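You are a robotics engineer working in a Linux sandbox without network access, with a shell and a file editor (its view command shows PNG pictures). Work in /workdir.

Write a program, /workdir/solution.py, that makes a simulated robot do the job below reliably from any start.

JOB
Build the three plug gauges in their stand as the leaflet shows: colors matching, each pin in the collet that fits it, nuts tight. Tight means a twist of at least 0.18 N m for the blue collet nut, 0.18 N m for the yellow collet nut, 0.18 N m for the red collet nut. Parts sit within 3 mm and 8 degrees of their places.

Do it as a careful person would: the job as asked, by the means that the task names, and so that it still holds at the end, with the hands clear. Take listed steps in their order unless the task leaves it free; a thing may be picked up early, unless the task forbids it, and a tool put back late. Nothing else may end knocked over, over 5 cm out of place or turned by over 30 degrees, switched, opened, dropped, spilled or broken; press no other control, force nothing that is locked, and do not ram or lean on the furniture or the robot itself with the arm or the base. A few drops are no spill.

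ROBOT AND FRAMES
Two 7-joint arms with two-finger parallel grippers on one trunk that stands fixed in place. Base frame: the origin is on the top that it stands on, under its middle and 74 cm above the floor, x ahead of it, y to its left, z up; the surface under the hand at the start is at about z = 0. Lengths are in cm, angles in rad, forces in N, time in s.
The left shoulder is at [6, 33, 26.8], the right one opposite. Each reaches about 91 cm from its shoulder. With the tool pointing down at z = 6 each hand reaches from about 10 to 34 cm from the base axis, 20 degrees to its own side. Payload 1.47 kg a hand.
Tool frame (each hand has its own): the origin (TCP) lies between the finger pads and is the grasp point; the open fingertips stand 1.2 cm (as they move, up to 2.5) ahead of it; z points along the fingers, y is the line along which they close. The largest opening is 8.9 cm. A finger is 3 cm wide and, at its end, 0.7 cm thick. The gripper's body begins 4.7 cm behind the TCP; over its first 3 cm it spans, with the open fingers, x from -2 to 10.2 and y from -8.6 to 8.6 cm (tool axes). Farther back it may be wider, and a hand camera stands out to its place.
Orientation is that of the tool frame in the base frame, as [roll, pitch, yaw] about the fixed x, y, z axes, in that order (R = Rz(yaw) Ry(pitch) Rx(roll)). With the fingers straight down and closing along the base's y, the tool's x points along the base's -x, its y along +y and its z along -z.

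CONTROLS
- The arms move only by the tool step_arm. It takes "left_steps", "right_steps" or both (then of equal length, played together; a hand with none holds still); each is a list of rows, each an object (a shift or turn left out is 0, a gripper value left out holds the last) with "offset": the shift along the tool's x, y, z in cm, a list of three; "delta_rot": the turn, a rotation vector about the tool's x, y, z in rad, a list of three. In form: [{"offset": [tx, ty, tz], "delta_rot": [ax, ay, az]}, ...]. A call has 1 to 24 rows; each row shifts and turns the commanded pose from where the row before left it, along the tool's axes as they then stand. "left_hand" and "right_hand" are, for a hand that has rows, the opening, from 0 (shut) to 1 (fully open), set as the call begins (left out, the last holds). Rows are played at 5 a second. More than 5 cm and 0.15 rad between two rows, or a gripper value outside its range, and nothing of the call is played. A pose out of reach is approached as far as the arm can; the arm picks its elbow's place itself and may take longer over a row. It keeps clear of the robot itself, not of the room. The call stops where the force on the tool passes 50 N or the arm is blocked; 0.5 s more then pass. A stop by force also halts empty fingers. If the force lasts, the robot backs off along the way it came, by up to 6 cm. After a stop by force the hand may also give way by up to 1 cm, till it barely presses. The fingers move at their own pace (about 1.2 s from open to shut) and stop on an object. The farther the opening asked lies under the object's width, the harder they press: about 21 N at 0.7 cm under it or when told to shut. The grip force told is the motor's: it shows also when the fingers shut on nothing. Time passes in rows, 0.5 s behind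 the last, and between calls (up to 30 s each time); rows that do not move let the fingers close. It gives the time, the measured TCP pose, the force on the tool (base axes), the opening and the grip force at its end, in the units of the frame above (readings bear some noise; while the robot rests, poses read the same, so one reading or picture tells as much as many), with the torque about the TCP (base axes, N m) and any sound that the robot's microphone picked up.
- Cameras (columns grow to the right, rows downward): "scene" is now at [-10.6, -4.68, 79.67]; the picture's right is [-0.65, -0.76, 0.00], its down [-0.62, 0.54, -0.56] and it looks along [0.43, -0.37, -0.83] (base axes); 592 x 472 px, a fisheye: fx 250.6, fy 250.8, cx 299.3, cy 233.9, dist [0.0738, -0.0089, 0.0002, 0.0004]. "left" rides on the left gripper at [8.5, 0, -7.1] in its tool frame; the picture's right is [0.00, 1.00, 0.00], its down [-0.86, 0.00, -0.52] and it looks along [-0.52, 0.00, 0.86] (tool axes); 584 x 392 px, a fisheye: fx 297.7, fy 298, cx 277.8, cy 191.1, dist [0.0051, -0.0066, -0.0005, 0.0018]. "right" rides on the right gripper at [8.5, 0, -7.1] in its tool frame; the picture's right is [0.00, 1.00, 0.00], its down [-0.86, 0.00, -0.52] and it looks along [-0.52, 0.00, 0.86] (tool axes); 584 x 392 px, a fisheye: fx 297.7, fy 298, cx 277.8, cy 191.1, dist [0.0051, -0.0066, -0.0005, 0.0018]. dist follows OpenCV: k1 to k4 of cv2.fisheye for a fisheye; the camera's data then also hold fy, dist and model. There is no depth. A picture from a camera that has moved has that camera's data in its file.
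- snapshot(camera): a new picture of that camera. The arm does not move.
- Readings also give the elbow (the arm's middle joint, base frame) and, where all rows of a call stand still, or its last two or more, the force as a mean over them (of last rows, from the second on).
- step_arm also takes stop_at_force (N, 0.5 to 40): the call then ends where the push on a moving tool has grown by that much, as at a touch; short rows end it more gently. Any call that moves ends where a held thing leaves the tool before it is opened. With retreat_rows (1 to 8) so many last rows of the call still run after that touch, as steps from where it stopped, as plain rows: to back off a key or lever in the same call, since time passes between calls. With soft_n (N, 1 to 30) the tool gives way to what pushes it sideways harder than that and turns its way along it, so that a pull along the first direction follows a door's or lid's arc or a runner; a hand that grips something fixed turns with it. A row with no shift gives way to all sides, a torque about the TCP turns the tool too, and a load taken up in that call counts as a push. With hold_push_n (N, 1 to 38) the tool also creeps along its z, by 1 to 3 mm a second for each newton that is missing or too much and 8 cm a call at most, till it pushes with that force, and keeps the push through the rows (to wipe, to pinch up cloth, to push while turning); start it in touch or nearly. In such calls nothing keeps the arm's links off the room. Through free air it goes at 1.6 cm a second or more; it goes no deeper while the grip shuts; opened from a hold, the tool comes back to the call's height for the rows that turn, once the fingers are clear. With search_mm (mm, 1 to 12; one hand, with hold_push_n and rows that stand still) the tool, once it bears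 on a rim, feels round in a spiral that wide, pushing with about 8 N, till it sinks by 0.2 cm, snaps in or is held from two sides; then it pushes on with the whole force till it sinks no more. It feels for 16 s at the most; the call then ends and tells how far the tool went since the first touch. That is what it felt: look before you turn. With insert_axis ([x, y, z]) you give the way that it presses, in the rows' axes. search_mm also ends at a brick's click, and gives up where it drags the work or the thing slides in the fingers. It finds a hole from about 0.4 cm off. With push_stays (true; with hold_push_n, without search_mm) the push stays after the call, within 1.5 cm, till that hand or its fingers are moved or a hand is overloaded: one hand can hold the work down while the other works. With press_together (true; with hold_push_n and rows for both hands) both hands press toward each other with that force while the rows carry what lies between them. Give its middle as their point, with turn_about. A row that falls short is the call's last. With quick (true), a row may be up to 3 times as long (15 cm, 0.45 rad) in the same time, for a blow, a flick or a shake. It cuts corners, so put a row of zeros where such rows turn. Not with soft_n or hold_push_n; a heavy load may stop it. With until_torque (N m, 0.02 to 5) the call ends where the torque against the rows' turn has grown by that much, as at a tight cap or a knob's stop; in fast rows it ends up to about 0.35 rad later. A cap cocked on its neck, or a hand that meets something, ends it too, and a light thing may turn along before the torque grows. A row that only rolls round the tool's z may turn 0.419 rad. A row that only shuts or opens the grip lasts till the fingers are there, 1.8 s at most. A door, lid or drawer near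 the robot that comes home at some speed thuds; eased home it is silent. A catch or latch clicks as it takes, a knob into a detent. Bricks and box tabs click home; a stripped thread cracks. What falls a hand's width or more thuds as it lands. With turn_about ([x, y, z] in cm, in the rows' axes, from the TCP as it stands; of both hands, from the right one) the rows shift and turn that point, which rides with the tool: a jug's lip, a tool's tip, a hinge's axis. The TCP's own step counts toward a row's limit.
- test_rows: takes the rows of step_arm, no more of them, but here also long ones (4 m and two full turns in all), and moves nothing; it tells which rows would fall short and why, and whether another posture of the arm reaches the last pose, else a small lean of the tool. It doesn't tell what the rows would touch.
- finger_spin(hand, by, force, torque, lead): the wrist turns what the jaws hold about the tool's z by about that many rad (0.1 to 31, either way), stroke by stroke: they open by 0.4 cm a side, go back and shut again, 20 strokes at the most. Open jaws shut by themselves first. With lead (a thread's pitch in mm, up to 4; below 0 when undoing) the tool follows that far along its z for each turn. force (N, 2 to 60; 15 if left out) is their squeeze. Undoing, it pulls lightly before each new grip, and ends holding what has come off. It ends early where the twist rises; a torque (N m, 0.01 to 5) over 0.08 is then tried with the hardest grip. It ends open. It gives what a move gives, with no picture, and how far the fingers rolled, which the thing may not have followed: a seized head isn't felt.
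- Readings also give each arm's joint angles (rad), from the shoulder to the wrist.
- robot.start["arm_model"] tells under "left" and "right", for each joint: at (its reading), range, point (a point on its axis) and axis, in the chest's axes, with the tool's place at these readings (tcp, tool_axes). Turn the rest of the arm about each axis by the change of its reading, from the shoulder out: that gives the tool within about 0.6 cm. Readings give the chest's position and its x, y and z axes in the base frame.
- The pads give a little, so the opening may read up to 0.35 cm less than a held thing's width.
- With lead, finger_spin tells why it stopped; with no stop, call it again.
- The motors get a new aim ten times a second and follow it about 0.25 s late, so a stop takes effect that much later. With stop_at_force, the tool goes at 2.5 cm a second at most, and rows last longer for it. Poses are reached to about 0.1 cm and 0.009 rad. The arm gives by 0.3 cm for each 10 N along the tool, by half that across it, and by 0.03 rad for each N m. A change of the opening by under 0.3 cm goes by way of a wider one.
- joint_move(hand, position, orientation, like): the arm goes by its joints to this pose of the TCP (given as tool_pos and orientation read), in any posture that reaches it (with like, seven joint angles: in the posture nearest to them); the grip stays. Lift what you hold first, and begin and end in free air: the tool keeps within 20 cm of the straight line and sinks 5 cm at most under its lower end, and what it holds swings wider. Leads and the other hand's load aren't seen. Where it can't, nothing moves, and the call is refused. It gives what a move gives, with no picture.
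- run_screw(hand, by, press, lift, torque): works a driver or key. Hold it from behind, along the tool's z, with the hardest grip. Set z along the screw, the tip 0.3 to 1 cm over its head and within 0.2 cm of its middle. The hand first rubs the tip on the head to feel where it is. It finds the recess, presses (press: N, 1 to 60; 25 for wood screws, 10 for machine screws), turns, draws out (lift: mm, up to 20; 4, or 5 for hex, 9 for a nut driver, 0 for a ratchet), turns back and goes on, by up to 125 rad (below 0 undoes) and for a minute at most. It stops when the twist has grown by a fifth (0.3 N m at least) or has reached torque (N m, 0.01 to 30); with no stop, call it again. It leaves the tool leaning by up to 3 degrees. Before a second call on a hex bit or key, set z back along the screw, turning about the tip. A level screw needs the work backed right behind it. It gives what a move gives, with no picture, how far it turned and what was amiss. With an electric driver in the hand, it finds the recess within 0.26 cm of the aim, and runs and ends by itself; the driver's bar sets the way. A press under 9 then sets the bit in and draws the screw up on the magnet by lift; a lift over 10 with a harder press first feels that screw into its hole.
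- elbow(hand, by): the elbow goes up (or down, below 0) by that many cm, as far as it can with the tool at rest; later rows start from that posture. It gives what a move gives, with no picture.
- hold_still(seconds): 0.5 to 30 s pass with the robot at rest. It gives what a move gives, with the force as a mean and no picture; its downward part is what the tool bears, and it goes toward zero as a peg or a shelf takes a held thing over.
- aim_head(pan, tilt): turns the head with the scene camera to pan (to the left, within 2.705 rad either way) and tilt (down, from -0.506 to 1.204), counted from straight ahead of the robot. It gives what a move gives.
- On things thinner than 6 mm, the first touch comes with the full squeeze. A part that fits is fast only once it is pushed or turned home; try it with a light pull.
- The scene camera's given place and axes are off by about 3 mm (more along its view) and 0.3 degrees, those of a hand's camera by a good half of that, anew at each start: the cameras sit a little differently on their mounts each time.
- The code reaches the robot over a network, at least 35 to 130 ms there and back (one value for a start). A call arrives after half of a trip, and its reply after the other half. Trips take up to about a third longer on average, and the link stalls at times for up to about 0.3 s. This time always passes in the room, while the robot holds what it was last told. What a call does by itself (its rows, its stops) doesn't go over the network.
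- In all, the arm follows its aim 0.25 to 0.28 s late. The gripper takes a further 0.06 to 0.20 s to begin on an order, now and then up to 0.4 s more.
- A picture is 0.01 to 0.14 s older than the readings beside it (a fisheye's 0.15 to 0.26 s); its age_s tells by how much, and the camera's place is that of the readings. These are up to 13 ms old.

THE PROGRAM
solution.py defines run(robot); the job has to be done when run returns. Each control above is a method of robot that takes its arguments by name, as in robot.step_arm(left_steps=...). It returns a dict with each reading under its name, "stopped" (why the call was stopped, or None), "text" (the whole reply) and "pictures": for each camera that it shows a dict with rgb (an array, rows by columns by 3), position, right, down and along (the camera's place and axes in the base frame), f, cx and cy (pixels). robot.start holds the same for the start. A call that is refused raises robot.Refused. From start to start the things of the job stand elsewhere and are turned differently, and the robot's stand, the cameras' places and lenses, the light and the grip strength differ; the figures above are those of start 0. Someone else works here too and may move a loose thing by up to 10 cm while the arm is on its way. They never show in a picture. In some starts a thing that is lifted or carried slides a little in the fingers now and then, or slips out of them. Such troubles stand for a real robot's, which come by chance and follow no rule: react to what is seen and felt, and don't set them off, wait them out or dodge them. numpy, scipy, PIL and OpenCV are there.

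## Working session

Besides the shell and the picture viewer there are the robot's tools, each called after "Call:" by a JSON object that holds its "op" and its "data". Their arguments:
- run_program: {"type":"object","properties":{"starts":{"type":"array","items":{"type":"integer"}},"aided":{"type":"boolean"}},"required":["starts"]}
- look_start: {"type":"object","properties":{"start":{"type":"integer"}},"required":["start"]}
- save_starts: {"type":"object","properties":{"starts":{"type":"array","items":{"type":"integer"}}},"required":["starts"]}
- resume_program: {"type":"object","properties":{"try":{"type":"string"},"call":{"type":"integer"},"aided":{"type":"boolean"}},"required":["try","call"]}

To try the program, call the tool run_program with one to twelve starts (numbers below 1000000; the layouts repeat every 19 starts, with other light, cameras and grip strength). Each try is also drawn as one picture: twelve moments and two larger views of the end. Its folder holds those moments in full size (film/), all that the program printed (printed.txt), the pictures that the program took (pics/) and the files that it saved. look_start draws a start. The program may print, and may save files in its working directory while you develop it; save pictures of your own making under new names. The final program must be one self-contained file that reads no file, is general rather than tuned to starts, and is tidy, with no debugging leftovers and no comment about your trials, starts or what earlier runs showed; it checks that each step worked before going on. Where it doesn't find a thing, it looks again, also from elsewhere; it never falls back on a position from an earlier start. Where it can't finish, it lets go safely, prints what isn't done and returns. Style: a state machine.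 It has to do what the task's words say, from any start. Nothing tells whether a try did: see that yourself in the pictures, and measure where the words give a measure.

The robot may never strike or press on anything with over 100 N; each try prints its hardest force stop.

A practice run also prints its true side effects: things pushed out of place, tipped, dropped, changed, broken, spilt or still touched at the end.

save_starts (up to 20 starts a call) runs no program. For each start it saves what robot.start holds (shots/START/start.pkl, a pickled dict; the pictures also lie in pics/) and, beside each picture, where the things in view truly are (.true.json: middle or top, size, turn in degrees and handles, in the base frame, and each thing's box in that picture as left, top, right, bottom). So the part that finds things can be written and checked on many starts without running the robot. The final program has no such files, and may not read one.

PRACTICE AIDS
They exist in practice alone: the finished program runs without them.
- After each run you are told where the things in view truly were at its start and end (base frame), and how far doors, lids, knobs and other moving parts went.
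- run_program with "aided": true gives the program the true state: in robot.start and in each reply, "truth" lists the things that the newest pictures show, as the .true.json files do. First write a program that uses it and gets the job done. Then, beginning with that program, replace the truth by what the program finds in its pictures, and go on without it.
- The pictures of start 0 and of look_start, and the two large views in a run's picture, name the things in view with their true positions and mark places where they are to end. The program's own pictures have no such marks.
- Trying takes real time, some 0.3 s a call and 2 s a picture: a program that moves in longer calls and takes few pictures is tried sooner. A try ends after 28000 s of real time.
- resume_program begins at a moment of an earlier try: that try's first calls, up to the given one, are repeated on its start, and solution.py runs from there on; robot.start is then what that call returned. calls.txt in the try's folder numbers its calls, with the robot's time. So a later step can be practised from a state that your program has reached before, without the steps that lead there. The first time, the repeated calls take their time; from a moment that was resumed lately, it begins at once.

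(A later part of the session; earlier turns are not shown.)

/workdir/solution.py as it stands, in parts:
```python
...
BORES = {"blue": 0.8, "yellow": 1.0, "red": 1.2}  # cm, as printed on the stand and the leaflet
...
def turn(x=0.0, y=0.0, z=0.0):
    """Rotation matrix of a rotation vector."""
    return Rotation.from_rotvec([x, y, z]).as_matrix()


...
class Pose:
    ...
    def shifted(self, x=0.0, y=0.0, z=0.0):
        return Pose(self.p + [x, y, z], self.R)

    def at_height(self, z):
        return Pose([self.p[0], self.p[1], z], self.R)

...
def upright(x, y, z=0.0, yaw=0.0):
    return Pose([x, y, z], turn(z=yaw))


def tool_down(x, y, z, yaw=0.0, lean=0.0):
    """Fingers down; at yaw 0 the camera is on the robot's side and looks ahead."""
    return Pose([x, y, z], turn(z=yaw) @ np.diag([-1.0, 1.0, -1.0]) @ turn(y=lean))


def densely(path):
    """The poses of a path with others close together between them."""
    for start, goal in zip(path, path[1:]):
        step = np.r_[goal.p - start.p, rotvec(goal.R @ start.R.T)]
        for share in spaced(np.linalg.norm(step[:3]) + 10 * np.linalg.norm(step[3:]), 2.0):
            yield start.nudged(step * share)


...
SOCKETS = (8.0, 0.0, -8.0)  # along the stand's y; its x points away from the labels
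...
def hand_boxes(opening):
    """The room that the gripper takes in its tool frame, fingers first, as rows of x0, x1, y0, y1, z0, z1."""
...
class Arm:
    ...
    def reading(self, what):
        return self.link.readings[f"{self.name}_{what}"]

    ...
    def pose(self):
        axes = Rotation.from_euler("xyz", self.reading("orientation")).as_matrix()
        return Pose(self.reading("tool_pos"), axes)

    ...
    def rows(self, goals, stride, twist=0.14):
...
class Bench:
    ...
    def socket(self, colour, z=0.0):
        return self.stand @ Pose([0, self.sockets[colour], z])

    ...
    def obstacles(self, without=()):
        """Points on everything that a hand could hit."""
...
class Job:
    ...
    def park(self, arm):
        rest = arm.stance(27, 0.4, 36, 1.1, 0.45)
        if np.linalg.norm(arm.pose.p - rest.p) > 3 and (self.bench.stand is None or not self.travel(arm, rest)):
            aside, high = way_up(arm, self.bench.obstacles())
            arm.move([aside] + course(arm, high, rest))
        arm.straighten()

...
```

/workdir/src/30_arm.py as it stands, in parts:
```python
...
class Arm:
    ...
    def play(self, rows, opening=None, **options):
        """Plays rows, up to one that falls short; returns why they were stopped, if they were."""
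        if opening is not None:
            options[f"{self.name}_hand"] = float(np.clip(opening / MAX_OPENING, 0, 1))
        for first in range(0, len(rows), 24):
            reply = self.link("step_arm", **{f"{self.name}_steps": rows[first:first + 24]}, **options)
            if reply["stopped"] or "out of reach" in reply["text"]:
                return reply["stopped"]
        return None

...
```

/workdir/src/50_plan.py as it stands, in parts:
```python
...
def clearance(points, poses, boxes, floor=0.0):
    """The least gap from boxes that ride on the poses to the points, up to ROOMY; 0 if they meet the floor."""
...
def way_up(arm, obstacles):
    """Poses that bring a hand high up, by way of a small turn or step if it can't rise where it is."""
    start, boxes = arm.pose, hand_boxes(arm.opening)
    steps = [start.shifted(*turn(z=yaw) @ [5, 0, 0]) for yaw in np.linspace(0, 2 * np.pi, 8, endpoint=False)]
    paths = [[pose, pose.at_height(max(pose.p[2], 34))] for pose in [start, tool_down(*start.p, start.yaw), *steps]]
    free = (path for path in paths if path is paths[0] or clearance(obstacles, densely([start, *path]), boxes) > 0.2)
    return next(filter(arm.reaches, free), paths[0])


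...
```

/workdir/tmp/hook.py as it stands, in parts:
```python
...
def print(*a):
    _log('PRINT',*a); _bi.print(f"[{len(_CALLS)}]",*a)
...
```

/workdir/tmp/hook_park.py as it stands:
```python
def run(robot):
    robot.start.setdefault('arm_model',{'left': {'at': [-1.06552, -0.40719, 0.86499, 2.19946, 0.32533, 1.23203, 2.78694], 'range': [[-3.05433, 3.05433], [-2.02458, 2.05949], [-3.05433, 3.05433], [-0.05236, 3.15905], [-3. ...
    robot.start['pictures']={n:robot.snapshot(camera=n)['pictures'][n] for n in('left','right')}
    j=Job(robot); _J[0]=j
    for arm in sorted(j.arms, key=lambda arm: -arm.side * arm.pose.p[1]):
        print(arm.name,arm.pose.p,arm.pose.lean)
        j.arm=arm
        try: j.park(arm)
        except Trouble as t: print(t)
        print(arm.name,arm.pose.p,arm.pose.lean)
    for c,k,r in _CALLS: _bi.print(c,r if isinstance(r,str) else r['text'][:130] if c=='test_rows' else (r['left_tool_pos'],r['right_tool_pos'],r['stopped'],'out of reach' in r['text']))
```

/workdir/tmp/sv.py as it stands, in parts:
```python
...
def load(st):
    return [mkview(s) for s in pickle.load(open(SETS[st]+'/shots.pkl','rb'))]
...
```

Call:
{"op": "run_program", "data": {"starts": [164,165,166,167,168,169,170,171,172,173,174,175]}}

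```text
start 164: the program ran to its end; ended at 930 s after 537 calls; force stops 0; side effects: none; picture: runs/032_start164/film.png
truly, at the start (base frame, cm): blue gauge handle middle [22.2, 31.7, 4.1], turned -166.0 degrees; blue collet middle [15.1, 16.2, 1.5], turned -15.0 degrees; thin gauge pin middle [37.5, -23.5, 3.7], turned -119.0 degrees; yellow gauge handle middle [38.7, 10.3, 4.1], turned -57.0 degrees; yellow collet middle [27.6, 26.8, 1.5], turned 61.0 degrees; medium gauge pin middle [41.8, -15.6, 3.7], turned -119.0 degrees; red gauge handle middle [37.9, -0.1, 4.1], turned 27.0 degrees; red collet middle [31.6, 10.5, 1.5], turned -111.0 degrees; thick gauge pin middle [39.7, -19.5, 3.7], turned -119.0 degrees; blue collet nut middle [36.5, -40.7, 1.2], turned -123.0 degrees; yellow collet nut middle [36.7, -5.9, 1.2], turned -35.0 degrees; red collet nut middle [25.3, -35.2, 1.2], turned -94.0 degrees; pin block middle [39.7, -19.5, 1.3], turned -119.0 degrees; leaflet middle [59.9, 5.7, 13.3], turned -88.0 degrees
truly, at the end (base frame, cm): blue gauge handle middle [26.5, 3.0, 5.3], turned -150.0 degrees; blue collet middle [26.5, 3.0, 8.8], turned -10.0 degrees; thin gauge pin middle [26.5, 3.0, 10.4], turned 17.0 degrees; yellow gauge handle middle [26.5, -5.0, 5.3], turned -90.0 degrees; yellow collet middle [26.5, -4.9, 8.8], turned 61.0 degrees; medium gauge pin middle [26.5, -4.9, 10.4], turned 180.0 degrees; red gauge handle middle [26.5, -13.0, 5.3], turned -30.0 degrees; red collet middle [26.5, -13.0, 8.8], turned 27.0 degrees; thick gauge pin middle [26.5, -13.0, 10.4], turned -122.0 degrees; blue collet nut middle [26.5, 3.0, 9.5], turned -10.0 degrees; yellow collet nut middle [26.5, -5.0, 9.5], turned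 79.0 degrees; red collet nut middle [26.5, -13.0, 9.5], turned -158.0 degrees; pin block middle [39.6, -19.6, 1.3], turned -119.0 degrees; mug middle [62.5, 40.0, 4.8], turned 50.0 degrees
All three gauges are built and their nuts are tight.

start 165: the program ran to its end; ended at 1075 s after 715 calls; force stops 0; side effects: none; picture: runs/032_start165/film.png
truly, at the start (base frame, cm): blue gauge handle middle [36.4, 0.7, 4.1], turned -159.0 degrees; blue collet middle [13.7, 25.6, 1.5], turned -145.0 degrees; thin gauge pin middle [33.2, -29.2, 3.7], turned -108.0 degrees; yellow gauge handle middle [42.7, 41.7, 4.1], turned -92.0 degrees; yellow collet middle [41.3, 32.6, 1.5], turned -9.0 degrees; medium gauge pin middle [35.9, -20.6, 3.7], turned -108.0 degrees; red gauge handle middle [31.7, 33.5, 4.1], turned -140.0 degrees; red collet middle [45.4, 16.5, 1.5], turned 59.0 degrees; thick gauge pin middle [34.5, -24.9, 3.7], turned -108.0 degrees; blue collet nut middle [39.1, 9.3, 1.2], turned -167.0 degrees; yellow collet nut middle [7.0, -10.1, 1.2], turned -27.0 degrees; red collet nut middle [16.6, -23.7, 1.2], turned -11.0 degrees; leaflet middle [59.9, 4.3, 13.3], turned -85.0 degrees; mug middle [62.5, 50.0, 4.8], turned 50.0 degrees; pin block middle [34.5, -24.9, 1.3], turned -108.0 degrees
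truly, at the end (base frame, cm): blue gauge handle middle [26.5, 13.0, 5.3], turned -150.0 degrees; blue collet middle [26.5, 13.0, 8.8], turned 120.0 degrees; thin gauge pin middle [26.5, 13.0, 10.4], turned 13.0 degrees; yellow gauge handle middle [26.5, 5.0, 5.3], turned -151.0 degrees; medium gauge pin middle [26.5, 5.0, 10.4], turned -166.0 degrees; red gauge handle middle [26.5, -3.0, 5.3], turned 150.0 degrees; thick gauge pin middle [26.5, -3.0, 10.4], turned 76.0 degrees; blue collet nut middle [26.5, 13.0, 9.5], turned 67.0 degrees; yellow collet nut middle [26.5, 5.0, 9.5], turned -31.0 degrees; red collet nut middle [26.5, -3.0, 9.5], turned -80.0 degrees; pin block middle [34.5, -25.0, 1.3], turned -108.0 degrees; mug middle [62.5, 50.0, 4.8], turned 50.0 degrees
carry (blue nut): the right arm did not get there (stopped in row 9 (right hand): the held thing left the tool; the commanded pose is now the measured one)
All three gauges are built and their nuts are tight.

start 166: the program ran to its end; ended at 1021 s after 862 calls; force stops 0; side effects: none; picture: runs/032_start166/film.png
truly, at the start (base frame, cm): blue gauge handle middle [27.3, 16.7, 4.1], turned -55.0 degrees; blue collet middle [19.2, 37.4, 1.5], turned -135.0 degrees; thin gauge pin middle [26.5, -25.2, 3.7], turned -83.0 degrees; yellow gauge handle middle [8.6, 10.4, 4.1], turned 112.0 degrees; yellow collet middle [36.8, 32.6, 1.5], turned -73.0 degrees; medium gauge pin middle [25.4, -16.3, 3.7], turned -83.0 degrees; red gauge handle middle [34.4, 18.1, 4.1], turned 100.0 degrees; red collet middle [22.2, 50.8, 1.5], turned 130.0 degrees; thick gauge pin middle [26.0, -20.8, 3.7], turned -83.0 degrees; blue collet nut middle [21.8, 10.2, 1.2], turned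 134.0 degrees; yellow collet nut middle [28.2, 7.0, 1.2], turned 31.0 degrees; red collet nut middle [14.9, -24.1, 1.2], turned 163.0 degrees; leaflet middle [48.6, 5.7, 13.3], turned -90.0 degrees; mug middle [52.5, 55.0, 4.8], turned 50.0 degrees; pin block middle [26.0, -20.8, 1.3], turned -83.0 degrees; calculator middle [51.5, -32.0, 1.0], turned -104.0 degrees
truly, at the end (base frame, cm): blue gauge handle middle [16.5, 18.0, 5.3], turned 147.0 degrees; blue collet middle [16.5, 18.0, 8.8], turned 178.0 degrees; thin gauge pin middle [16.4, 18.0, 10.4], turned 160.0 degrees; yellow gauge handle middle [16.5, 10.0, 5.3], turned 90.0 degrees; yellow collet middle [16.5, 10.1, 8.9], turned 150.0 degrees; medium gauge pin middle [16.5, 10.1, 10.4], turned 165.0 degrees; red gauge handle middle [16.5, 2.0, 5.3], turned 30.0 degrees; red collet middle [16.6, 2.0, 8.9], turned 136.0 degrees; thick gauge pin middle [16.6, 2.0, 10.4], turned 120.0 degrees; blue collet nut middle [16.5, 18.0, 9.5], turned 144.0 degrees; yellow collet nut middle [28.2, 7.0, 1.2], turned 31.0 degrees; red collet nut middle [14.9, -24.1, 1.2], turned 163.0 degrees; leaflet middle [48.6, 5.7, 13.3], turned -90.0 degrees; mug middle [52.5, 55.0, 4.8], turned 50.0 degrees; pin block middle [26.0, -20.8, 1.3], turned -83.0 degrees
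carry (yellow handle): the right arm did not get there (stopped in row 10 (right hand): the held thing left the tool; the commanded pose is now the measured one)
tighten (blue nut): the right arm did not get there (out of reach)
survey: the right arm did not get there (out of reach)
tighten (blue nut): the right arm did not get there (out of reach)
survey: the right arm did not get there (out of reach)
survey: the right arm did not get there (out of reach)
survey: the right arm did not get there (out of reach)
survey: the right arm did not get there (out of reach)
survey: the right arm did not get there (out of reach)
survey: the right arm did not get there (out of reach)
survey: the right arm did not get there (out of reach)
survey: the right arm did not get there (out of reach)
survey: the right arm did not get there (out of reach)
survey: the right arm did not get there (out of reach)
survey: the right arm did not get there (out of reach)
survey: the right arm did not get there (out of reach)
survey: the right arm did not get there (out of reach)
survey: the right arm did not get there (out of reach)
survey: the right arm did not get there (out of reach)
survey: the right arm did not get there (out of reach)
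survey: the right arm did not get there (out of reach)
survey: the right arm did not get there (out of reach)
survey: the right arm did not get there (out of reach)
survey: the right arm did not get there (out of reach)
survey: the right arm did not get there (out of reach)
survey: the right arm did not get there (out of reach)
survey: the right arm did not get there (out of reach)
survey: the right arm did not get there (out of reach)
survey: the right arm did not get there (out of reach)
survey: the right arm did not get there (out of reach)
survey: the right arm did not get there (out of reach)
survey: the right arm did not get there (out of reach)
survey: the right arm did not get there (out of reach)
survey: the right arm did not get there (out of reach)
survey: the right arm did not get there (out of reach)
survey: the right arm did not get there (out of reach)
survey: the right arm did not get there (out of reach)
survey: the right arm did not get there (out of reach)
survey: the right arm did not get there (out of reach)
survey: the right arm did not get there (out of reach)
Not done: the yellow nut is not in its place; the red nut is not in its place; the blue nut is not tight

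start 167: the program ran to its end; ended at 1131 s after 583 calls; force stops 0; side effects: none; picture: runs/032_start167/film.png
truly, at the start (base frame, cm): blue gauge handle middle [13.6, 20.2, 4.1], turned -162.0 degrees; blue collet middle [20.7, 7.3, 1.5], turned 64.0 degrees; thin gauge pin middle [23.1, -31.9, 3.7], turned -111.0 degrees; yellow gauge handle middle [33.1, 24.0, 4.1], turned -7.0 degrees; yellow collet middle [20.2, 24.2, 1.5], turned 81.0 degrees; medium gauge pin middle [26.3, -23.5, 3.7], turned -111.0 degrees; red gauge handle middle [19.3, 17.3, 4.1], turned 36.0 degrees; red collet middle [44.6, 3.1, 1.5], turned -103.0 degrees; thick gauge pin middle [24.7, -27.7, 3.7], turned -111.0 degrees; blue collet nut middle [43.0, -7.7, 1.2], turned 70.0 degrees; yellow collet nut middle [54.6, -22.5, 1.2], turned -32.0 degrees; red collet nut middle [47.0, -26.1, 1.2], turned -73.0 degrees; leaflet middle [57.8, 10.9, 13.3], turned -89.0 degrees; mug middle [62.5, 45.0, 4.8], turned 50.0 degrees
truly, at the end (base frame, cm): blue gauge handle middle [26.5, 8.0, 5.3], turned 29.0 degrees; blue collet middle [26.5, 8.0, 8.8], turned 60.0 degrees; thin gauge pin middle [26.5, 8.0, 10.4], turned 30.0 degrees; yellow gauge handle middle [26.5, 0.0, 5.3], turned -91.0 degrees; yellow collet middle [26.5, 0.0, 8.8], turned 83.0 degrees; medium gauge pin middle [26.5, 0.0, 10.4], turned 14.0 degrees; red gauge handle middle [26.5, -8.0, 5.3], turned 148.0 degrees; red collet middle [26.5, -8.0, 8.8], turned 74.0 degrees; thick gauge pin middle [26.5, -8.0, 10.4], turned -107.0 degrees; blue collet nut middle [26.5, 8.0, 9.5], turned -162.0 degrees; yellow collet nut middle [26.5, 0.0, 9.5], turned 79.0 degrees; red collet nut middle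 [26.5, -8.0, 9.5], turned 36.0 degrees; pin block middle [24.7, -27.7, 1.3], turned -110.0 degrees; mug middle [62.5, 45.0, 4.8], turned 50.0 degrees
All three gauges are built and their nuts are tight.

start 168: the program ran to its end; ended at 926 s after 518 calls; force stops 0; side effects: none; picture: runs/032_start168/film.png
truly, at the start (base frame, cm): blue gauge handle middle [5.3, -8.2, 4.1], turned 37.0 degrees; blue collet middle [9.6, 9.3, 1.5], turned -164.0 degrees; thin gauge pin middle [36.6, -53.5, 3.7], turned -78.0 degrees; yellow gauge handle middle [37.6, -27.9, 4.1], turned -171.0 degrees; yellow collet middle [41.9, -20.6, 1.5], turned 46.0 degrees; medium gauge pin middle [34.7, -44.7, 3.7], turned -78.0 degrees; red gauge handle middle [28.5, 0.9, 4.1], turned 134.0 degrees; red collet middle [36.8, 1.3, 1.5], turned -21.0 degrees; thick gauge pin middle [35.6, -49.1, 3.7], turned -78.0 degrees; blue collet nut middle [26.7, -43.2, 1.2], turned -121.0 degrees; yellow collet nut middle [41.5, -63.2, 1.2], turned -164.0 degrees; red collet nut middle [25.3, -66.4, 1.2], turned -119.0 degrees; leaflet middle [57.8, -24.5, 13.3], turned -83.0 degrees; pin block middle [35.6, -49.1, 1.3], turned -78.0 degrees; mug middle [62.5, 20.0, 4.8], turned 50.0 degrees
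truly, at the end (base frame, cm): blue gauge handle middle [26.5, -17.0, 5.3], turned 90.0 degrees; blue collet middle [26.5, -16.9, 8.8], turned 150.0 degrees; thin gauge pin middle [26.6, -16.9, 10.4], turned -15.0 degrees; yellow gauge handle middle [26.5, -25.0, 5.3], turned -91.0 degrees; yellow collet middle [26.5, -25.0, 8.8], turned -107.0 degrees; medium gauge pin middle [26.5, -25.0, 10.4], turned -15.0 degrees; red gauge handle middle [26.5, -33.0, 5.3], turned -90.0 degrees; red collet middle [26.4, -33.0, 8.8], turned -31.0 degrees; thick gauge pin middle [26.4, -33.0, 10.4], turned -75.0 degrees; blue collet nut middle [26.5, -17.0, 9.5], turned -7.0 degrees; yellow collet nut middle [26.5, -25.0, 9.5], turned 28.0 degrees; red collet nut middle [26.5, -33.0, 9.5], turned -95.0 degrees; pin block middle [35.5, -49.0, 1.3], turned -78.0 degrees; leaflet middle [57.8, -24.5, 13.3], turned -83.0 degrees
All three gauges are built and their nuts are tight.

start 169: the program ran to its end; ended at 926 s after 519 calls; force stops 0; side effects: none; picture: runs/032_start169/film.png
truly, at the start (base frame, cm): blue gauge handle middle [12.1, 12.1, 4.1], turned 34.0 degrees; blue collet middle [40.7, -9.8, 1.5], turned -113.0 degrees; thin gauge pin middle [34.5, -43.6, 3.7], turned -53.0 degrees; yellow gauge handle middle [39.0, 3.3, 4.1], turned -153.0 degrees; yellow collet middle [18.1, 7.8, 1.5], turned -153.0 degrees; medium gauge pin middle [29.1, -36.4, 3.7], turned -53.0 degrees; red gauge handle middle [12.0, -5.4, 4.1], turned -167.0 degrees; red collet middle [28.5, 4.9, 1.5], turned 83.0 degrees; thick gauge pin middle [31.8, -40.0, 3.7], turned -53.0 degrees; blue collet nut middle [35.7, -18.1, 1.2], turned 161.0 degrees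; yellow collet nut middle [16.3, -14.9, 1.2], turned 31.0 degrees; red collet nut middle [39.6, -2.9, 1.2], turned 109.0 degrees; leaflet middle [59.6, -10.6, 13.3], turned -92.0 degrees; pin block middle [31.8, -40.0, 1.3], turned -53.0 degrees; mug middle [62.5, 30.0, 4.8], turned 50.0 degrees
truly, at the end (base frame, cm): blue gauge handle middle [26.5, -7.0, 5.3], turned 29.0 degrees; blue collet middle [26.5, -7.0, 8.8], turned 93.0 degrees; thin gauge pin middle [26.5, -7.0, 10.4], turned -13.0 degrees; yellow gauge handle middle [26.5, -15.0, 5.3], turned -89.0 degrees; medium gauge pin middle [26.5, -15.0, 10.4], turned -14.0 degrees; red gauge handle middle [26.5, -23.0, 5.3], turned -31.0 degrees; red collet middle [26.5, -23.0, 8.8], turned 88.0 degrees; thick gauge pin middle [26.5, -23.0, 10.4], turned -61.0 degrees; blue collet nut middle [26.5, -7.0, 9.5], turned -175.0 degrees; yellow collet nut middle [26.5, -15.0, 9.5], turned -126.0 degrees; red collet nut middle [26.5, -23.0, 9.5], turned -17.0 degrees; pin block middle [31.7, -39.9, 1.3], turned -53.0 degrees
All three gauges are built and their nuts are tight.

start 170: the program ran to its end; ended at 981 s after 531 calls; force stops 0; side effects: none; picture: runs/032_start170/film.png
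truly, at the start (base frame, cm): blue gauge handle middle [34.9, -1.0, 4.1], turned -143.0 degrees; blue collet middle [44.7, 2.5, 1.5], turned 111.0 degrees; thin gauge pin middle [40.0, -25.3, 3.7], turned -88.0 degrees; yellow gauge handle middle [44.0, 35.1, 4.1], turned -69.0 degrees; yellow collet middle [19.7, 33.4, 1.5], turned -13.0 degrees; medium gauge pin middle [39.8, -16.3, 3.7], turned -88.0 degrees; red gauge handle middle [32.5, 33.4, 4.1], turned -64.0 degrees; red collet middle [39.3, 33.3, 1.5], turned -15.0 degrees; thick gauge pin middle [39.9, -20.8, 3.7], turned -88.0 degrees; blue collet nut middle [20.3, -29.0, 1.2], turned -43.0 degrees; yellow collet nut middle [32.4, -12.5, 1.2], turned 71.0 degrees; red collet nut middle [38.2, -8.4, 1.2], turned -71.0 degrees; mug middle [62.5, 50.0, 4.8], turned 50.0 degrees; leaflet middle [59.8, 2.2, 13.3], turned -96.0 degrees; pin block middle [39.9, -20.8, 1.3], turned -88.0 degrees
truly, at the end (base frame, cm): blue gauge handle middle [26.5, 13.0, 5.3], turned -152.0 degrees; thin gauge pin middle [26.5, 13.0, 10.4], turned -25.0 degrees; yellow gauge handle middle [26.5, 5.0, 5.3], turned -150.0 degrees; medium gauge pin middle [26.5, 5.0, 10.4], turned -17.0 degrees; red gauge handle middle [26.5, -3.0, 5.3], turned -151.0 degrees; thick gauge pin middle [26.5, -3.0, 10.4], turned 135.0 degrees; blue collet nut middle [26.5, 13.0, 9.5], turned 130.0 degrees; yellow collet nut middle [26.5, 5.0, 9.5], turned -173.0 degrees; red collet nut middle [26.5, -3.0, 9.5], turned -59.0 degrees; pin block middle [39.9, -20.8, 1.3], turned -89.0 degrees; mug middle [62.5, 50.0, 4.8], turned 50.0 degrees
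All three gauges are built and their nuts are tight.

start 171: the program ran to its end; ended at 970 s after 530 calls; force stops 0; side effects: none; picture: runs/032_start171/film.png
truly, at the start (base frame, cm): blue gauge handle middle [37.7, -26.2, 4.1], turned -108.0 degrees; blue collet middle [33.5, -15.5, 1.5], turned -8.0 degrees; thin gauge pin middle [40.5, -58.3, 3.7], turned -70.0 degrees; yellow gauge handle middle [31.7, 20.6, 4.1], turned 147.0 degrees; yellow collet middle [27.3, 4.1, 1.5], turned 16.0 degrees; medium gauge pin middle [37.4, -49.9, 3.7], turned -70.0 degrees; red gauge handle middle [14.9, -21.6, 4.1], turned -127.0 degrees; red collet middle [38.1, -17.8, 1.5], turned 43.0 degrees; thick gauge pin middle [38.9, -54.1, 3.7], turned -70.0 degrees; blue collet nut middle [35.2, -41.2, 1.2], turned 55.0 degrees; yellow collet nut middle [7.8, -46.3, 1.2], turned 36.0 degrees; red collet nut middle [34.9, -34.8, 1.2], turned -89.0 degrees; mug middle [62.5, 20.0, 4.8], turned 50.0 degrees; leaflet middle [59.1, -29.4, 13.3], turned -93.0 degrees; pin block middle [38.9, -54.1, 1.3], turned -70.0 degrees
truly, at the end (base frame, cm): blue gauge handle middle [26.5, -17.0, 5.3], turned -91.0 degrees; blue collet middle [26.5, -17.0, 8.8], turned -4.0 degrees; thin gauge pin middle [26.5, -17.0, 10.4], turned -17.0 degrees; yellow gauge handle middle [26.5, -25.0, 5.3], turned 29.0 degrees; medium gauge pin middle [26.5, -25.0, 10.4], turned -16.0 degrees; red gauge handle middle [26.5, -33.0, 5.3], turned 88.0 degrees; thick gauge pin middle [26.5, -33.0, 10.4], turned -46.0 degrees; blue collet nut middle [26.5, -17.0, 9.5], turned 47.0 degrees; yellow collet nut middle [26.5, -25.0, 9.5], turned 133.0 degrees; red collet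 nut middle [26.5, -33.0, 9.5], turned -68.0 degrees; pin block middle [38.9, -54.1, 1.3], turned -70.0 degrees; leaflet middle [59.1, -29.4, 13.3], turned -93.0 degrees
All three gauges are built and their nuts are tight.

start 172: the program ran to its end; ended at 2994 s after 1984 calls; force stops 0; side effects: pg collet blue on the floor; picture: runs/032_start172/film.png
truly, at the start (base frame, cm): blue gauge handle middle [9.9, 10.7, 4.1], turned 55.0 degrees; blue collet middle [1.4, 17.9, 1.5], turned 40.0 degrees; thin gauge pin middle [24.9, -31.7, 3.7], turned -97.0 degrees; yellow gauge handle middle [17.1, -19.9, 4.1], turned -120.0 degrees; yellow collet middle [20.6, -1.0, 1.5], turned 165.0 degrees; medium gauge pin middle [25.9, -22.8, 3.7], turned -97.0 degrees; red gauge handle middle [0.8, 9.6, 4.1], turned -45.0 degrees; red collet middle [26.4, 18.1, 1.5], turned 94.0 degrees; thick gauge pin middle [25.4, -27.2, 3.7], turned -97.0 degrees; blue collet nut middle [9.6, -0.7, 1.2], turned 171.0 degrees; yellow collet nut middle [29.2, -8.3, 1.2], turned 29.0 degrees; red collet nut middle [17.3, -30.1, 1.2], turned -91.0 degrees; leaflet middle [46.0, 6.3, 13.3], turned -91.0 degrees; pin block middle [25.4, -27.2, 1.3], turned -97.0 degrees; mug middle [52.5, 45.0, 4.8], turned 50.0 degrees
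truly, at the end (base frame, cm): blue gauge handle middle [16.5, 8.0, 5.3], turned 30.0 degrees; thin gauge pin middle [24.9, -31.7, 3.7], turned -96.0 degrees; yellow gauge handle middle [16.5, 0.0, 5.3], turned -31.0 degrees; medium gauge pin middle [16.5, 0.0, 10.4], turned 159.0 degrees; red gauge handle middle [16.5, -8.0, 5.3], turned -91.0 degrees; thick gauge pin middle [16.5, -8.0, 10.4], turned 151.0 degrees; blue collet nut middle [24.0, 30.1, 1.2], turned 110.0 degrees; yellow collet nut middle [16.5, 0.0, 9.5], turned -113.0 degrees; red collet nut middle [16.5, -8.0, 9.5], turned 68.0 degrees; mug middle [52.5, 45.0, 4.8], turned 50.0 degrees; pin block middle [25.4, -27.2, 1.3], turned -96.0 degrees; calculator middle [51.5, -42.0, 1.0], turned -104.0 degrees
carry (yellow handle): the left arm did not get there (stopped in row 13 (left hand): the held thing left the tool; the commanded pose is now the measured one)
carry (blue collet): the left arm did not get there (stopped in row 14 (left hand): the held thing left the tool; the commanded pose is now the measured one)
examine (blue collet): it is nowhere to be seen
examine (blue collet): it is nowhere to be seen
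examine (blue collet): it is nowhere to be seen
examine (blue collet): it is nowhere to be seen
examine (blue collet): it is nowhere to be seen
Not done: the blue collet is not in its place; the blue pin is not in its place; the blue nut is not in its place

start 173: the program ran to its end; ended at 934 s after 521 calls; force stops 0; side effects: none; picture: runs/032_start173/film.png
truly, at the start (base frame, cm): blue gauge handle middle [48.9, 20.5, 4.1], turned 36.0 degrees; blue collet middle [31.4, 18.3, 1.5], turned 4.0 degrees; thin gauge pin middle [32.3, -49.8, 3.7], turned -79.0 degrees; yellow gauge handle middle [14.1, 2.9, 4.1], turned 58.0 degrees; yellow collet middle [40.2, 3.6, 1.5], turned 128.0 degrees; medium gauge pin middle [30.6, -41.0, 3.7], turned -79.0 degrees; red gauge handle middle [25.2, 13.7, 4.1], turned 52.0 degrees; red collet middle [32.4, -11.6, 1.5], turned 115.0 degrees; thick gauge pin middle [31.5, -45.4, 3.7], turned -79.0 degrees; blue collet nut middle [19.5, -9.5, 1.2], turned 82.0 degrees; yellow collet nut middle [19.6, -35.2, 1.2], turned -7.0 degrees; red collet nut middle [38.8, -22.0, 1.2], turned 168.0 degrees; leaflet middle [57.3, -19.9, 13.3], turned -78.0 degrees; mug middle [62.5, 30.0, 4.8], turned 50.0 degrees
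truly, at the end (base frame, cm): blue gauge handle middle [26.5, -7.0, 5.3], turned 148.0 degrees; blue collet middle [26.5, -7.0, 8.8], turned -1.0 degrees; thin gauge pin middle [26.5, -7.0, 10.4], turned -18.0 degrees; yellow gauge handle middle [26.5, -15.0, 5.3], turned -31.0 degrees; yellow collet middle [26.5, -15.0, 8.8], turned -32.0 degrees; medium gauge pin middle [26.5, -15.0, 10.4], turned -19.0 degrees; red gauge handle middle [26.5, -23.0, 5.3], turned -90.0 degrees; red collet middle [26.5, -22.9, 8.8], turned 120.0 degrees; thick gauge pin middle [26.5, -22.9, 10.4], turned -74.0 degrees; blue collet nut middle [26.5, -7.0, 9.5], turned -173.0 degrees; yellow collet nut middle [26.5, -15.0, 9.5], turned 105.0 degrees; red collet nut middle [26.5, -23.0, 9.5], turned 160.0 degrees; pin block middle [31.5, -45.4, 1.3], turned -79.0 degrees; leaflet middle [57.3, -19.9, 13.3], turned -78.0 degrees
All three gauges are built and their nuts are tight.

start 174: the program ran to its end; ended at 999 s after 642 calls; force stops 0; side effects: none; picture: runs/032_start174/film.png
truly, at the start (base frame, cm): blue gauge handle middle [34.4, 17.9, 4.1], turned -10.0 degrees; blue collet middle [28.7, 5.1, 1.5], turned -25.0 degrees; thin gauge pin middle [27.6, -29.0, 3.7], turned -125.0 degrees; yellow gauge handle middle [31.0, -1.4, 4.1], turned -98.0 degrees; yellow collet middle [35.6, 26.8, 1.5], turned -64.0 degrees; medium gauge pin middle [32.8, -21.6, 3.7], turned -125.0 degrees; red gauge handle middle [2.5, 8.2, 4.1], turned -116.0 degrees; red collet middle [27.4, 33.3, 1.5], turned 97.0 degrees; thick gauge pin middle [30.2, -25.3, 3.7], turned -125.0 degrees; blue collet nut middle [34.1, 5.5, 1.2], turned 141.0 degrees; yellow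 collet nut middle [1.4, -16.0, 1.2], turned -103.0 degrees; red collet nut middle [30.0, -11.2, 1.2], turned -135.0 degrees; leaflet middle [55.4, -11.7, 13.3], turned -88.0 degrees; mug middle [57.5, 40.0, 4.8], turned 50.0 degrees; pin block middle [30.2, -25.3, 1.3], turned -125.0 degrees
truly, at the end (base frame, cm): blue gauge handle middle [21.5, 3.0, 5.3], turned -30.0 degrees; blue collet middle [21.5, 3.0, 8.8], turned -31.0 degrees; thin gauge pin middle [21.5, 3.0, 10.4], turned 15.0 degrees; yellow gauge handle middle [21.5, -5.0, 5.3], turned 150.0 degrees; medium gauge pin middle [21.5, -5.0, 10.4], turned 15.0 degrees; red gauge handle middle [21.5, -13.0, 5.3], turned -90.0 degrees; thick gauge pin middle [21.4, -13.0, 10.4], turned -118.0 degrees; blue collet nut middle [21.5, 3.0, 9.5], turned 12.0 degrees; yellow collet nut middle [21.5, -5.0, 9.5], turned -111.0 degrees; red collet nut middle [21.5, -13.0, 9.5], turned -99.0 degrees; pin block middle [30.1, -25.3, 1.3], turned -125.0 degrees; mug middle [57.5, 40.0, 4.8], turned 50.0 degrees; calculator middle [56.5, -47.0, 1.0], turned -104.0 degrees
All three gauges are built and their nuts are tight.

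start 175: the program ran to its end; ended at 1043 s after 610 calls; force stops 0; side effects: none; picture: runs/032_start175/film.png
truly, at the start (base frame, cm): blue gauge handle middle [35.3, -1.3, 4.1], turned -97.0 degrees; blue collet middle [45.0, 4.8, 1.5], turned -169.0 degrees; thin gauge pin middle [36.8, -30.5, 3.7], turned -59.0 degrees; yellow gauge handle middle [11.8, 3.3, 4.1], turned -163.0 degrees; yellow collet middle [24.7, 24.1, 1.5], turned 96.0 degrees; medium gauge pin middle [32.1, -22.8, 3.7], turned -59.0 degrees; red gauge handle middle [45.5, 10.0, 4.1], turned 35.0 degrees; red collet middle [46.4, 23.9, 1.5], turned -161.0 degrees; thick gauge pin middle [34.5, -26.6, 3.7], turned -59.0 degrees; blue collet nut middle [13.6, -4.2, 1.2], turned 123.0 degrees; yellow collet nut middle [11.0, -14.5, 1.2], turned 147.0 degrees; red collet nut middle [12.6, -24.8, 1.2], turned -50.0 degrees; leaflet middle [60.9, 6.3, 13.3], turned -91.0 degrees; pin block middle [34.5, -26.6, 1.3], turned -59.0 degrees; mug middle [62.5, 50.0, 4.8], turned 50.0 degrees
truly, at the end (base frame, cm): blue gauge handle middle [26.5, 13.0, 5.3], turned -91.0 degrees; thin gauge pin middle [26.5, 13.0, 10.4], turned -4.0 degrees; yellow gauge handle middle [26.5, 5.0, 5.3], turned 89.0 degrees; medium gauge pin middle [26.4, 5.0, 10.4], turned 162.0 degrees; red gauge handle middle [26.5, -3.0, 5.3], turned 149.0 degrees; red collet middle [26.5, -3.0, 8.8], turned -15.0 degrees; thick gauge pin middle [26.5, -3.0, 10.4], turned -60.0 degrees; blue collet nut middle [26.5, 13.0, 9.5], turned -125.0 degrees; yellow collet nut middle [26.5, 5.0, 9.5], turned -100.0 degrees; red collet nut middle [26.5, -3.0, 9.5], turned -130.0 degrees; pin block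 middle [34.4, -26.7, 1.3], turned -59.0 degrees; mug middle [62.5, 50.0, 4.8], turned 50.0 degrees
carry (yellow pin): it does not sit in the fingers as it should
All three gauges are built and their nuts are tight.
```

```bash
cd /workdir; n=$(grep -n finger_spin runs/032_start166/calls.txt | head -1 | cut -d: -f1); awk -v n=$n 'NR>=n-16 && NR<=n+135' runs/032_start166/calls.txt | sed 's/ s / /; s/test_rows/T/; s/step_arm/S/' | tr '\n' ';' | cut -c1-2600; echo; python3 - <<'E'
import os,json
run='runs/032_start166'
calls=[l.split() for l in open(f'{run}/calls.txt')]
snaps=[(int(c[0]),c[1]) for c in calls if c[-1]=='snapshot']
names=sorted({f[:-4] for f in os.listdir(f'{run}/pics') if f.endswith('.png') and not f.startswith('000')},key=lambda n:int(n.split('_')[0]))
for (c,t),n in list(zip(snaps,names))[-16:]:
    d=json.load(open(f'{run}/pics/{n}.json')); print(c,n,t,[round(x,1) for x in d['position']],[round(x,2) for x in d['along']])
E
```

```text
492 685.0 S;493 686.0 S;494 686.1 snapshot;495 687.7 S;496 693.0 S;497 694.4 S;498 696.4 S;499 697.1 S;500 698.3 S;501 699.2 S;502 700.2 S;503 700.3 snapshot;504 702.7 T;505 704.8 S;506 706.6 S;507 708.3 S;508 767.8 finger_spin;509 824.7 finger_spin;510 826.2 S;511 827.0 S;512 827.1 T;513 827.3 T;514 827.4 T;515 827.5 T;516 827.6 T;517 827.7 T;518 827.8 T;519 829.1 S;520 829.9 S;521 830.0 T;522 835.4 S;523 836.3 S;524 840.4 joint_move;525 841.5 aim_head;526 842.5 hold_still;527 842.6 snapshot;528 843.6 S;529 843.6 snapshot;530 844.6 S;531 844.7 snapshot;532 844.7 T;533 847.9 S;534 848.9 S;535 848.9 snapshot;536 849.0 T;537 852.6 S;538 852.7 T;539 855.8 S;540 856.8 S;541 856.9 snapshot;542 856.9 T;543 860.5 S;544 863.6 T;545 863.7 T;546 863.8 T;547 863.9 T;548 864.1 T;549 864.2 T;550 864.3 T;551 864.4 T;552 864.5 T;553 864.6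 T;554 864.7 T;555 864.8 T;556 865.0 T;557 871.1 S;558 873.3 S;559 874.8 S;560 876.4 S;561 877.4 S;562 878.3 S;563 879.3 S;564 904.2 finger_spin;565 926.0 finger_spin;566 927.3 S;567 928.0 S;568 928.2 T;569 928.5 T;570 928.6 T;571 928.7 T;572 928.8 T;573 928.9 T;574 929.9 S;575 930.6 S;576 930.9 T;577 931.0 T;578 931.2 T;579 931.3 T;580 931.4 T;581 931.5 T;582 932.5 S;583 933.2 S;584 933.5 T;585 933.7 T;586 933.8 T;587 934.0 T;588 934.0 T;589 934.1 T;590 935.1 S;591 935.9 S;592 936.1 T;593 936.3 T;594 936.5 T;595 936.6 T;596 936.7 T;597 936.7 T;598 937.8 S;599 938.5 S;600 938.7 T;601 938.9 T;602 939.0 T;603 939.1 T;604 939.2 T;605 939.3 T;606 940.3 S;607 941.1 S;608 941.3 T;609 941.5 T;610 941.6 T;611 941.7 T;612 941.8 T;613 941.8 T;614 942.8 S;615 943.6 S;616 943.8 T;617 943.9 T;618 944.1 T;619 944.2 T;620 944.2 T;621 944.3 T;622 945.3 S;623 946.1 S;624 946.3 T;625 946.6 T;626 946.8 T;627 946.9 T;628 946.9 T;629 947.0 T;630 948.0 S;631 948.8 S;632 948.9 T;633 949.1 T;634 949.2 T;635 949.3 T;636 949.4 T;637 949.5 T;638 950.5 S;639 951.2 S;640 951.4 T;641 951.5 T;642 951.7 T;643 951.8 T;

437 480_right 608.6 [7.8, 10.2, 26.4] [0.51, -0.01, -0.86]
442 485_right 613.9 [18.3, -17.4, 26.6] [0.48, -0.2, -0.85]
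445 488_right 616.4 [18.1, -17.2, 18.6] [0.48, -0.2, -0.85]
453 497_right 626.1 [18.1, -17.5, 17.8] [0.47, -0.21, -0.86]
459 503_right 634.6 [24.9, 2.0, 25.9] [-0.51, 0.01, -0.86]
473 518_right 660.7 [23.7, 2.1, 27.1] [-0.45, 0.0, -0.89]
478 523_right 668.8 [31.0, 10.9, 22.0] [-0.52, 0.0, -0.86]
481 526_right 671.3 [31.1, 10.1, 13.8] [-0.52, 0.0, -0.86]
489 534_right 680.8 [31.2, 10.3, 13.3] [-0.52, 0.0, -0.86]
494 539_right 686.1 [24.3, 22.6, 25.5] [-0.41, -0.24, -0.88]
503 549_right 700.3 [24.3, 22.8, 24.1] [-0.41, -0.24, -0.88]
527 575_scene 842.6 [-10.4, 0.0, 78.2] [0.36, 0.0, -0.93]
529 577_left 843.6 [30.6, 39.0, 46.0] [0.01, 0.1, -1.0]
531 579_right 844.7 [30.2, -38.9, 46.1] [0.0, -0.1, -1.0]
535 583_left 848.9 [22.5, 10.9, 45.9] [0.14, 0.0, -0.99]
541 589_right 856.9 [22.6, -10.7, 45.7] [0.14, -0.0, -0.99]
```

View /workdir/runs/032_start166/film.png

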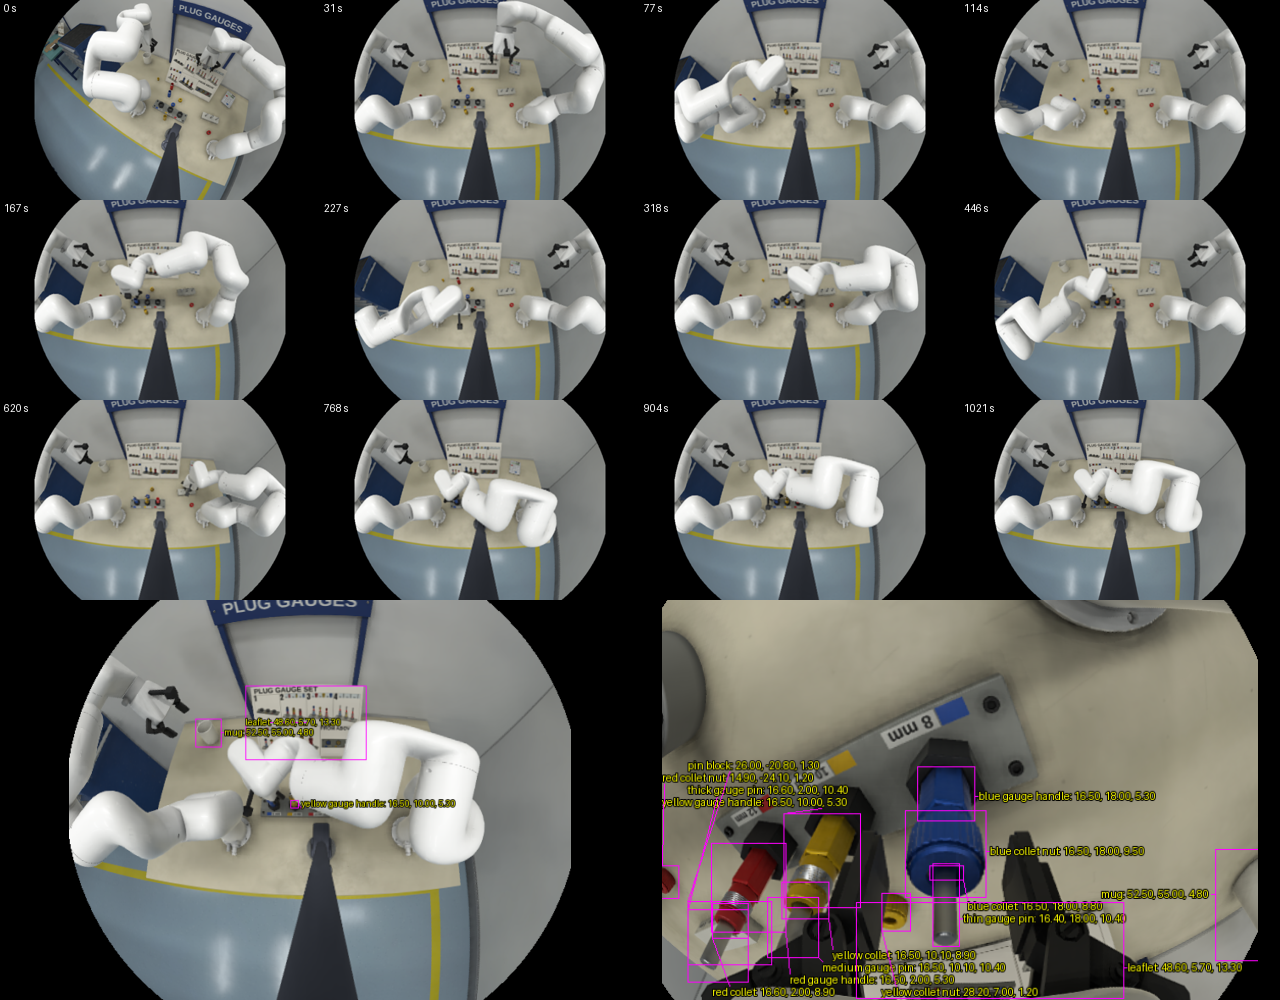

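View /workdir/runs/032_start172/film.png

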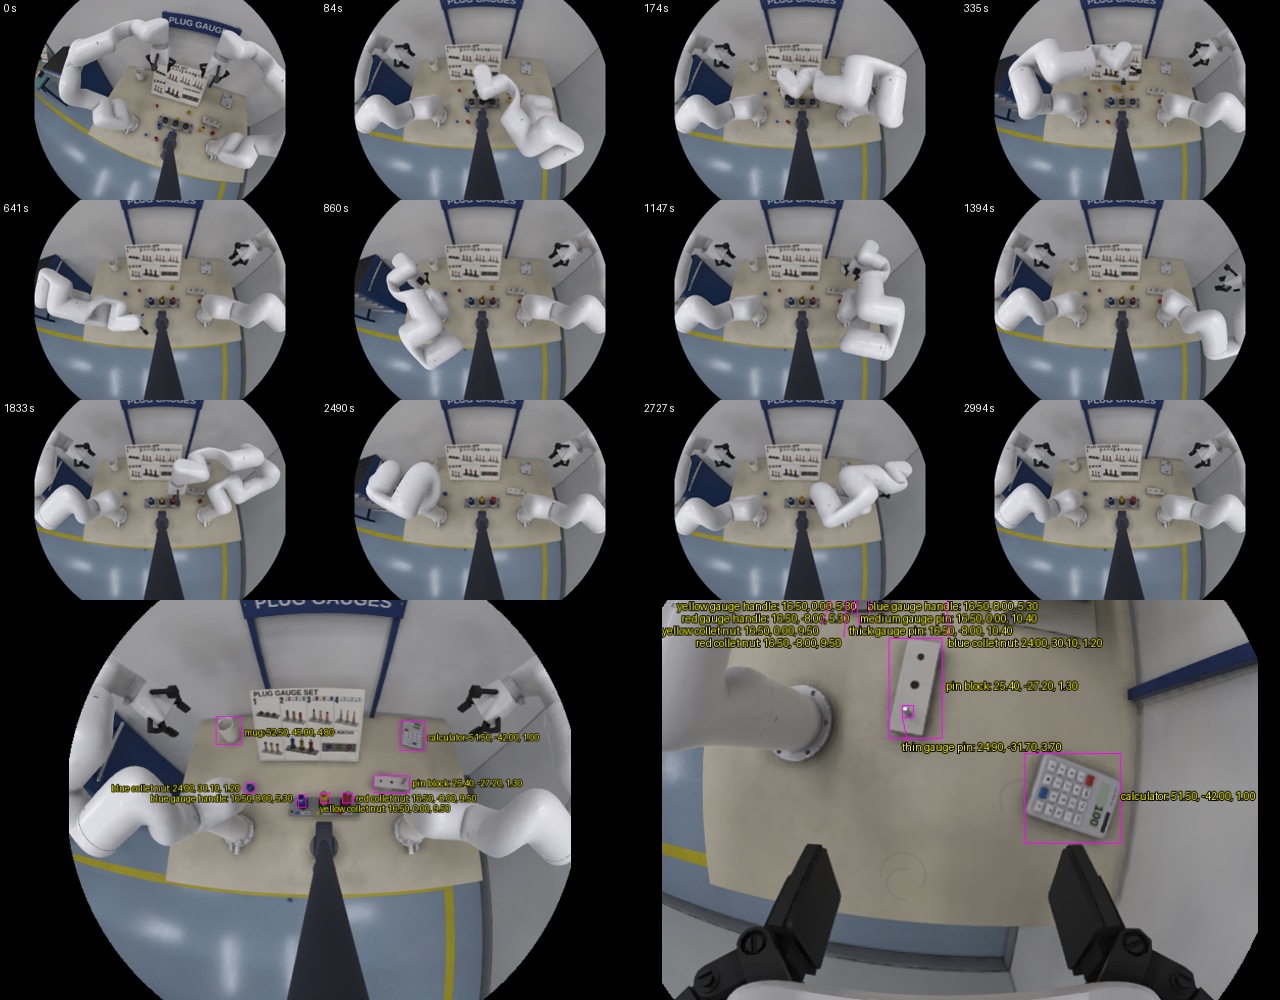

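```bash
cd /workdir && python3 - <<'E'
def sub(f,a,b,n=1):
    s=open(f).read(); assert s.count(a)==n,(f,a,s.count(a)); open(f,'w').write(s.replace(a,b))
sub('src/50_plan.py','''    steps = [start.shifted(*turn(z=yaw) @ [5, 0, 0]) for yaw in np.linspace(0, 2 * np.pi, 8, endpoint=False)]
    paths = [[pose, pose.at_height(max(pose.p[2], 34))] for pose in [start, tool_down(*start.p, start.yaw), *steps]]
''','''    turns = [tool_down(*start.p, start.yaw + yaw) for yaw in (0.0, 0.5, -0.5, 1.0, -1.0, 1.6, -1.6, 2.2, -2.2)]
    steps = [start.shifted(*turn(z=start.yaw + k * np.pi / 4) @ [far, 0, 0]) for far in (5, 10) for k in range(8)]
    paths = [[pose, pose.at_height(max(pose.p[2], 34))] for pose in [start, *turns, *steps]]
''')
s=open('tmp/hook_park.py').read()
head=s[:s.index("    for arm in sorted")]
open('tmp/hook_166.py','w').write(head+'''    b=j.bench; arm=j.arm=j.arms[1]
    b.stand=upright(16.5,10,0,0); b.sockets=dict(zip(BORES,SOCKETS))
    for p in b.parts:
        if p.name!='nut' or p.colour=='blue': p.seated=True; p.pose=b.socket(p.colour,p.seat if p.name!='nut' else 8.4)
    s=arm.pose; print(s.p,s.yaw,arm.opening,arm.reading('joint angles'),arm.reading('elbow'),j.arms[0].reading('elbow'))
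    def T(n,goals):
        r=j.link('test_rows',right_steps=arm.rows(goals,400,4)); print(n,r['text'][:125].replace('right hand would fall short',''), round(clearance(b.obstacles(),densely([s,*goals]),hand_boxes(arm.opening)),2))
    for z in (2,8,23): T(f'up {z}',[s.shifted(z=z)])
    for y in (.5,-.5,1,-1,1.6,-1.6,2.2,-2.2):
        t=tool_down(*s.p,s.yaw+y); T(f'yaw {y}',[t,t.shifted(z=8),t.shifted(z=23)])
    for k in range(0,8,2):
        t=s.shifted(*turn(z=s.yaw+k*np.pi/4)@[5,0,0]); T(f'step {k}',[t,t.shifted(z=8),t.shifted(z=23)])
    try: j.park(arm)
    except Trouble as t: print(t)
    print(arm.pose.p)
''')
E
cat src/*.py tmp/hook.py tmp/hook_166.py > solution.py; python3 -c "import ast;ast.parse(open('solution.py').read())"
```

```text
(no output)
```

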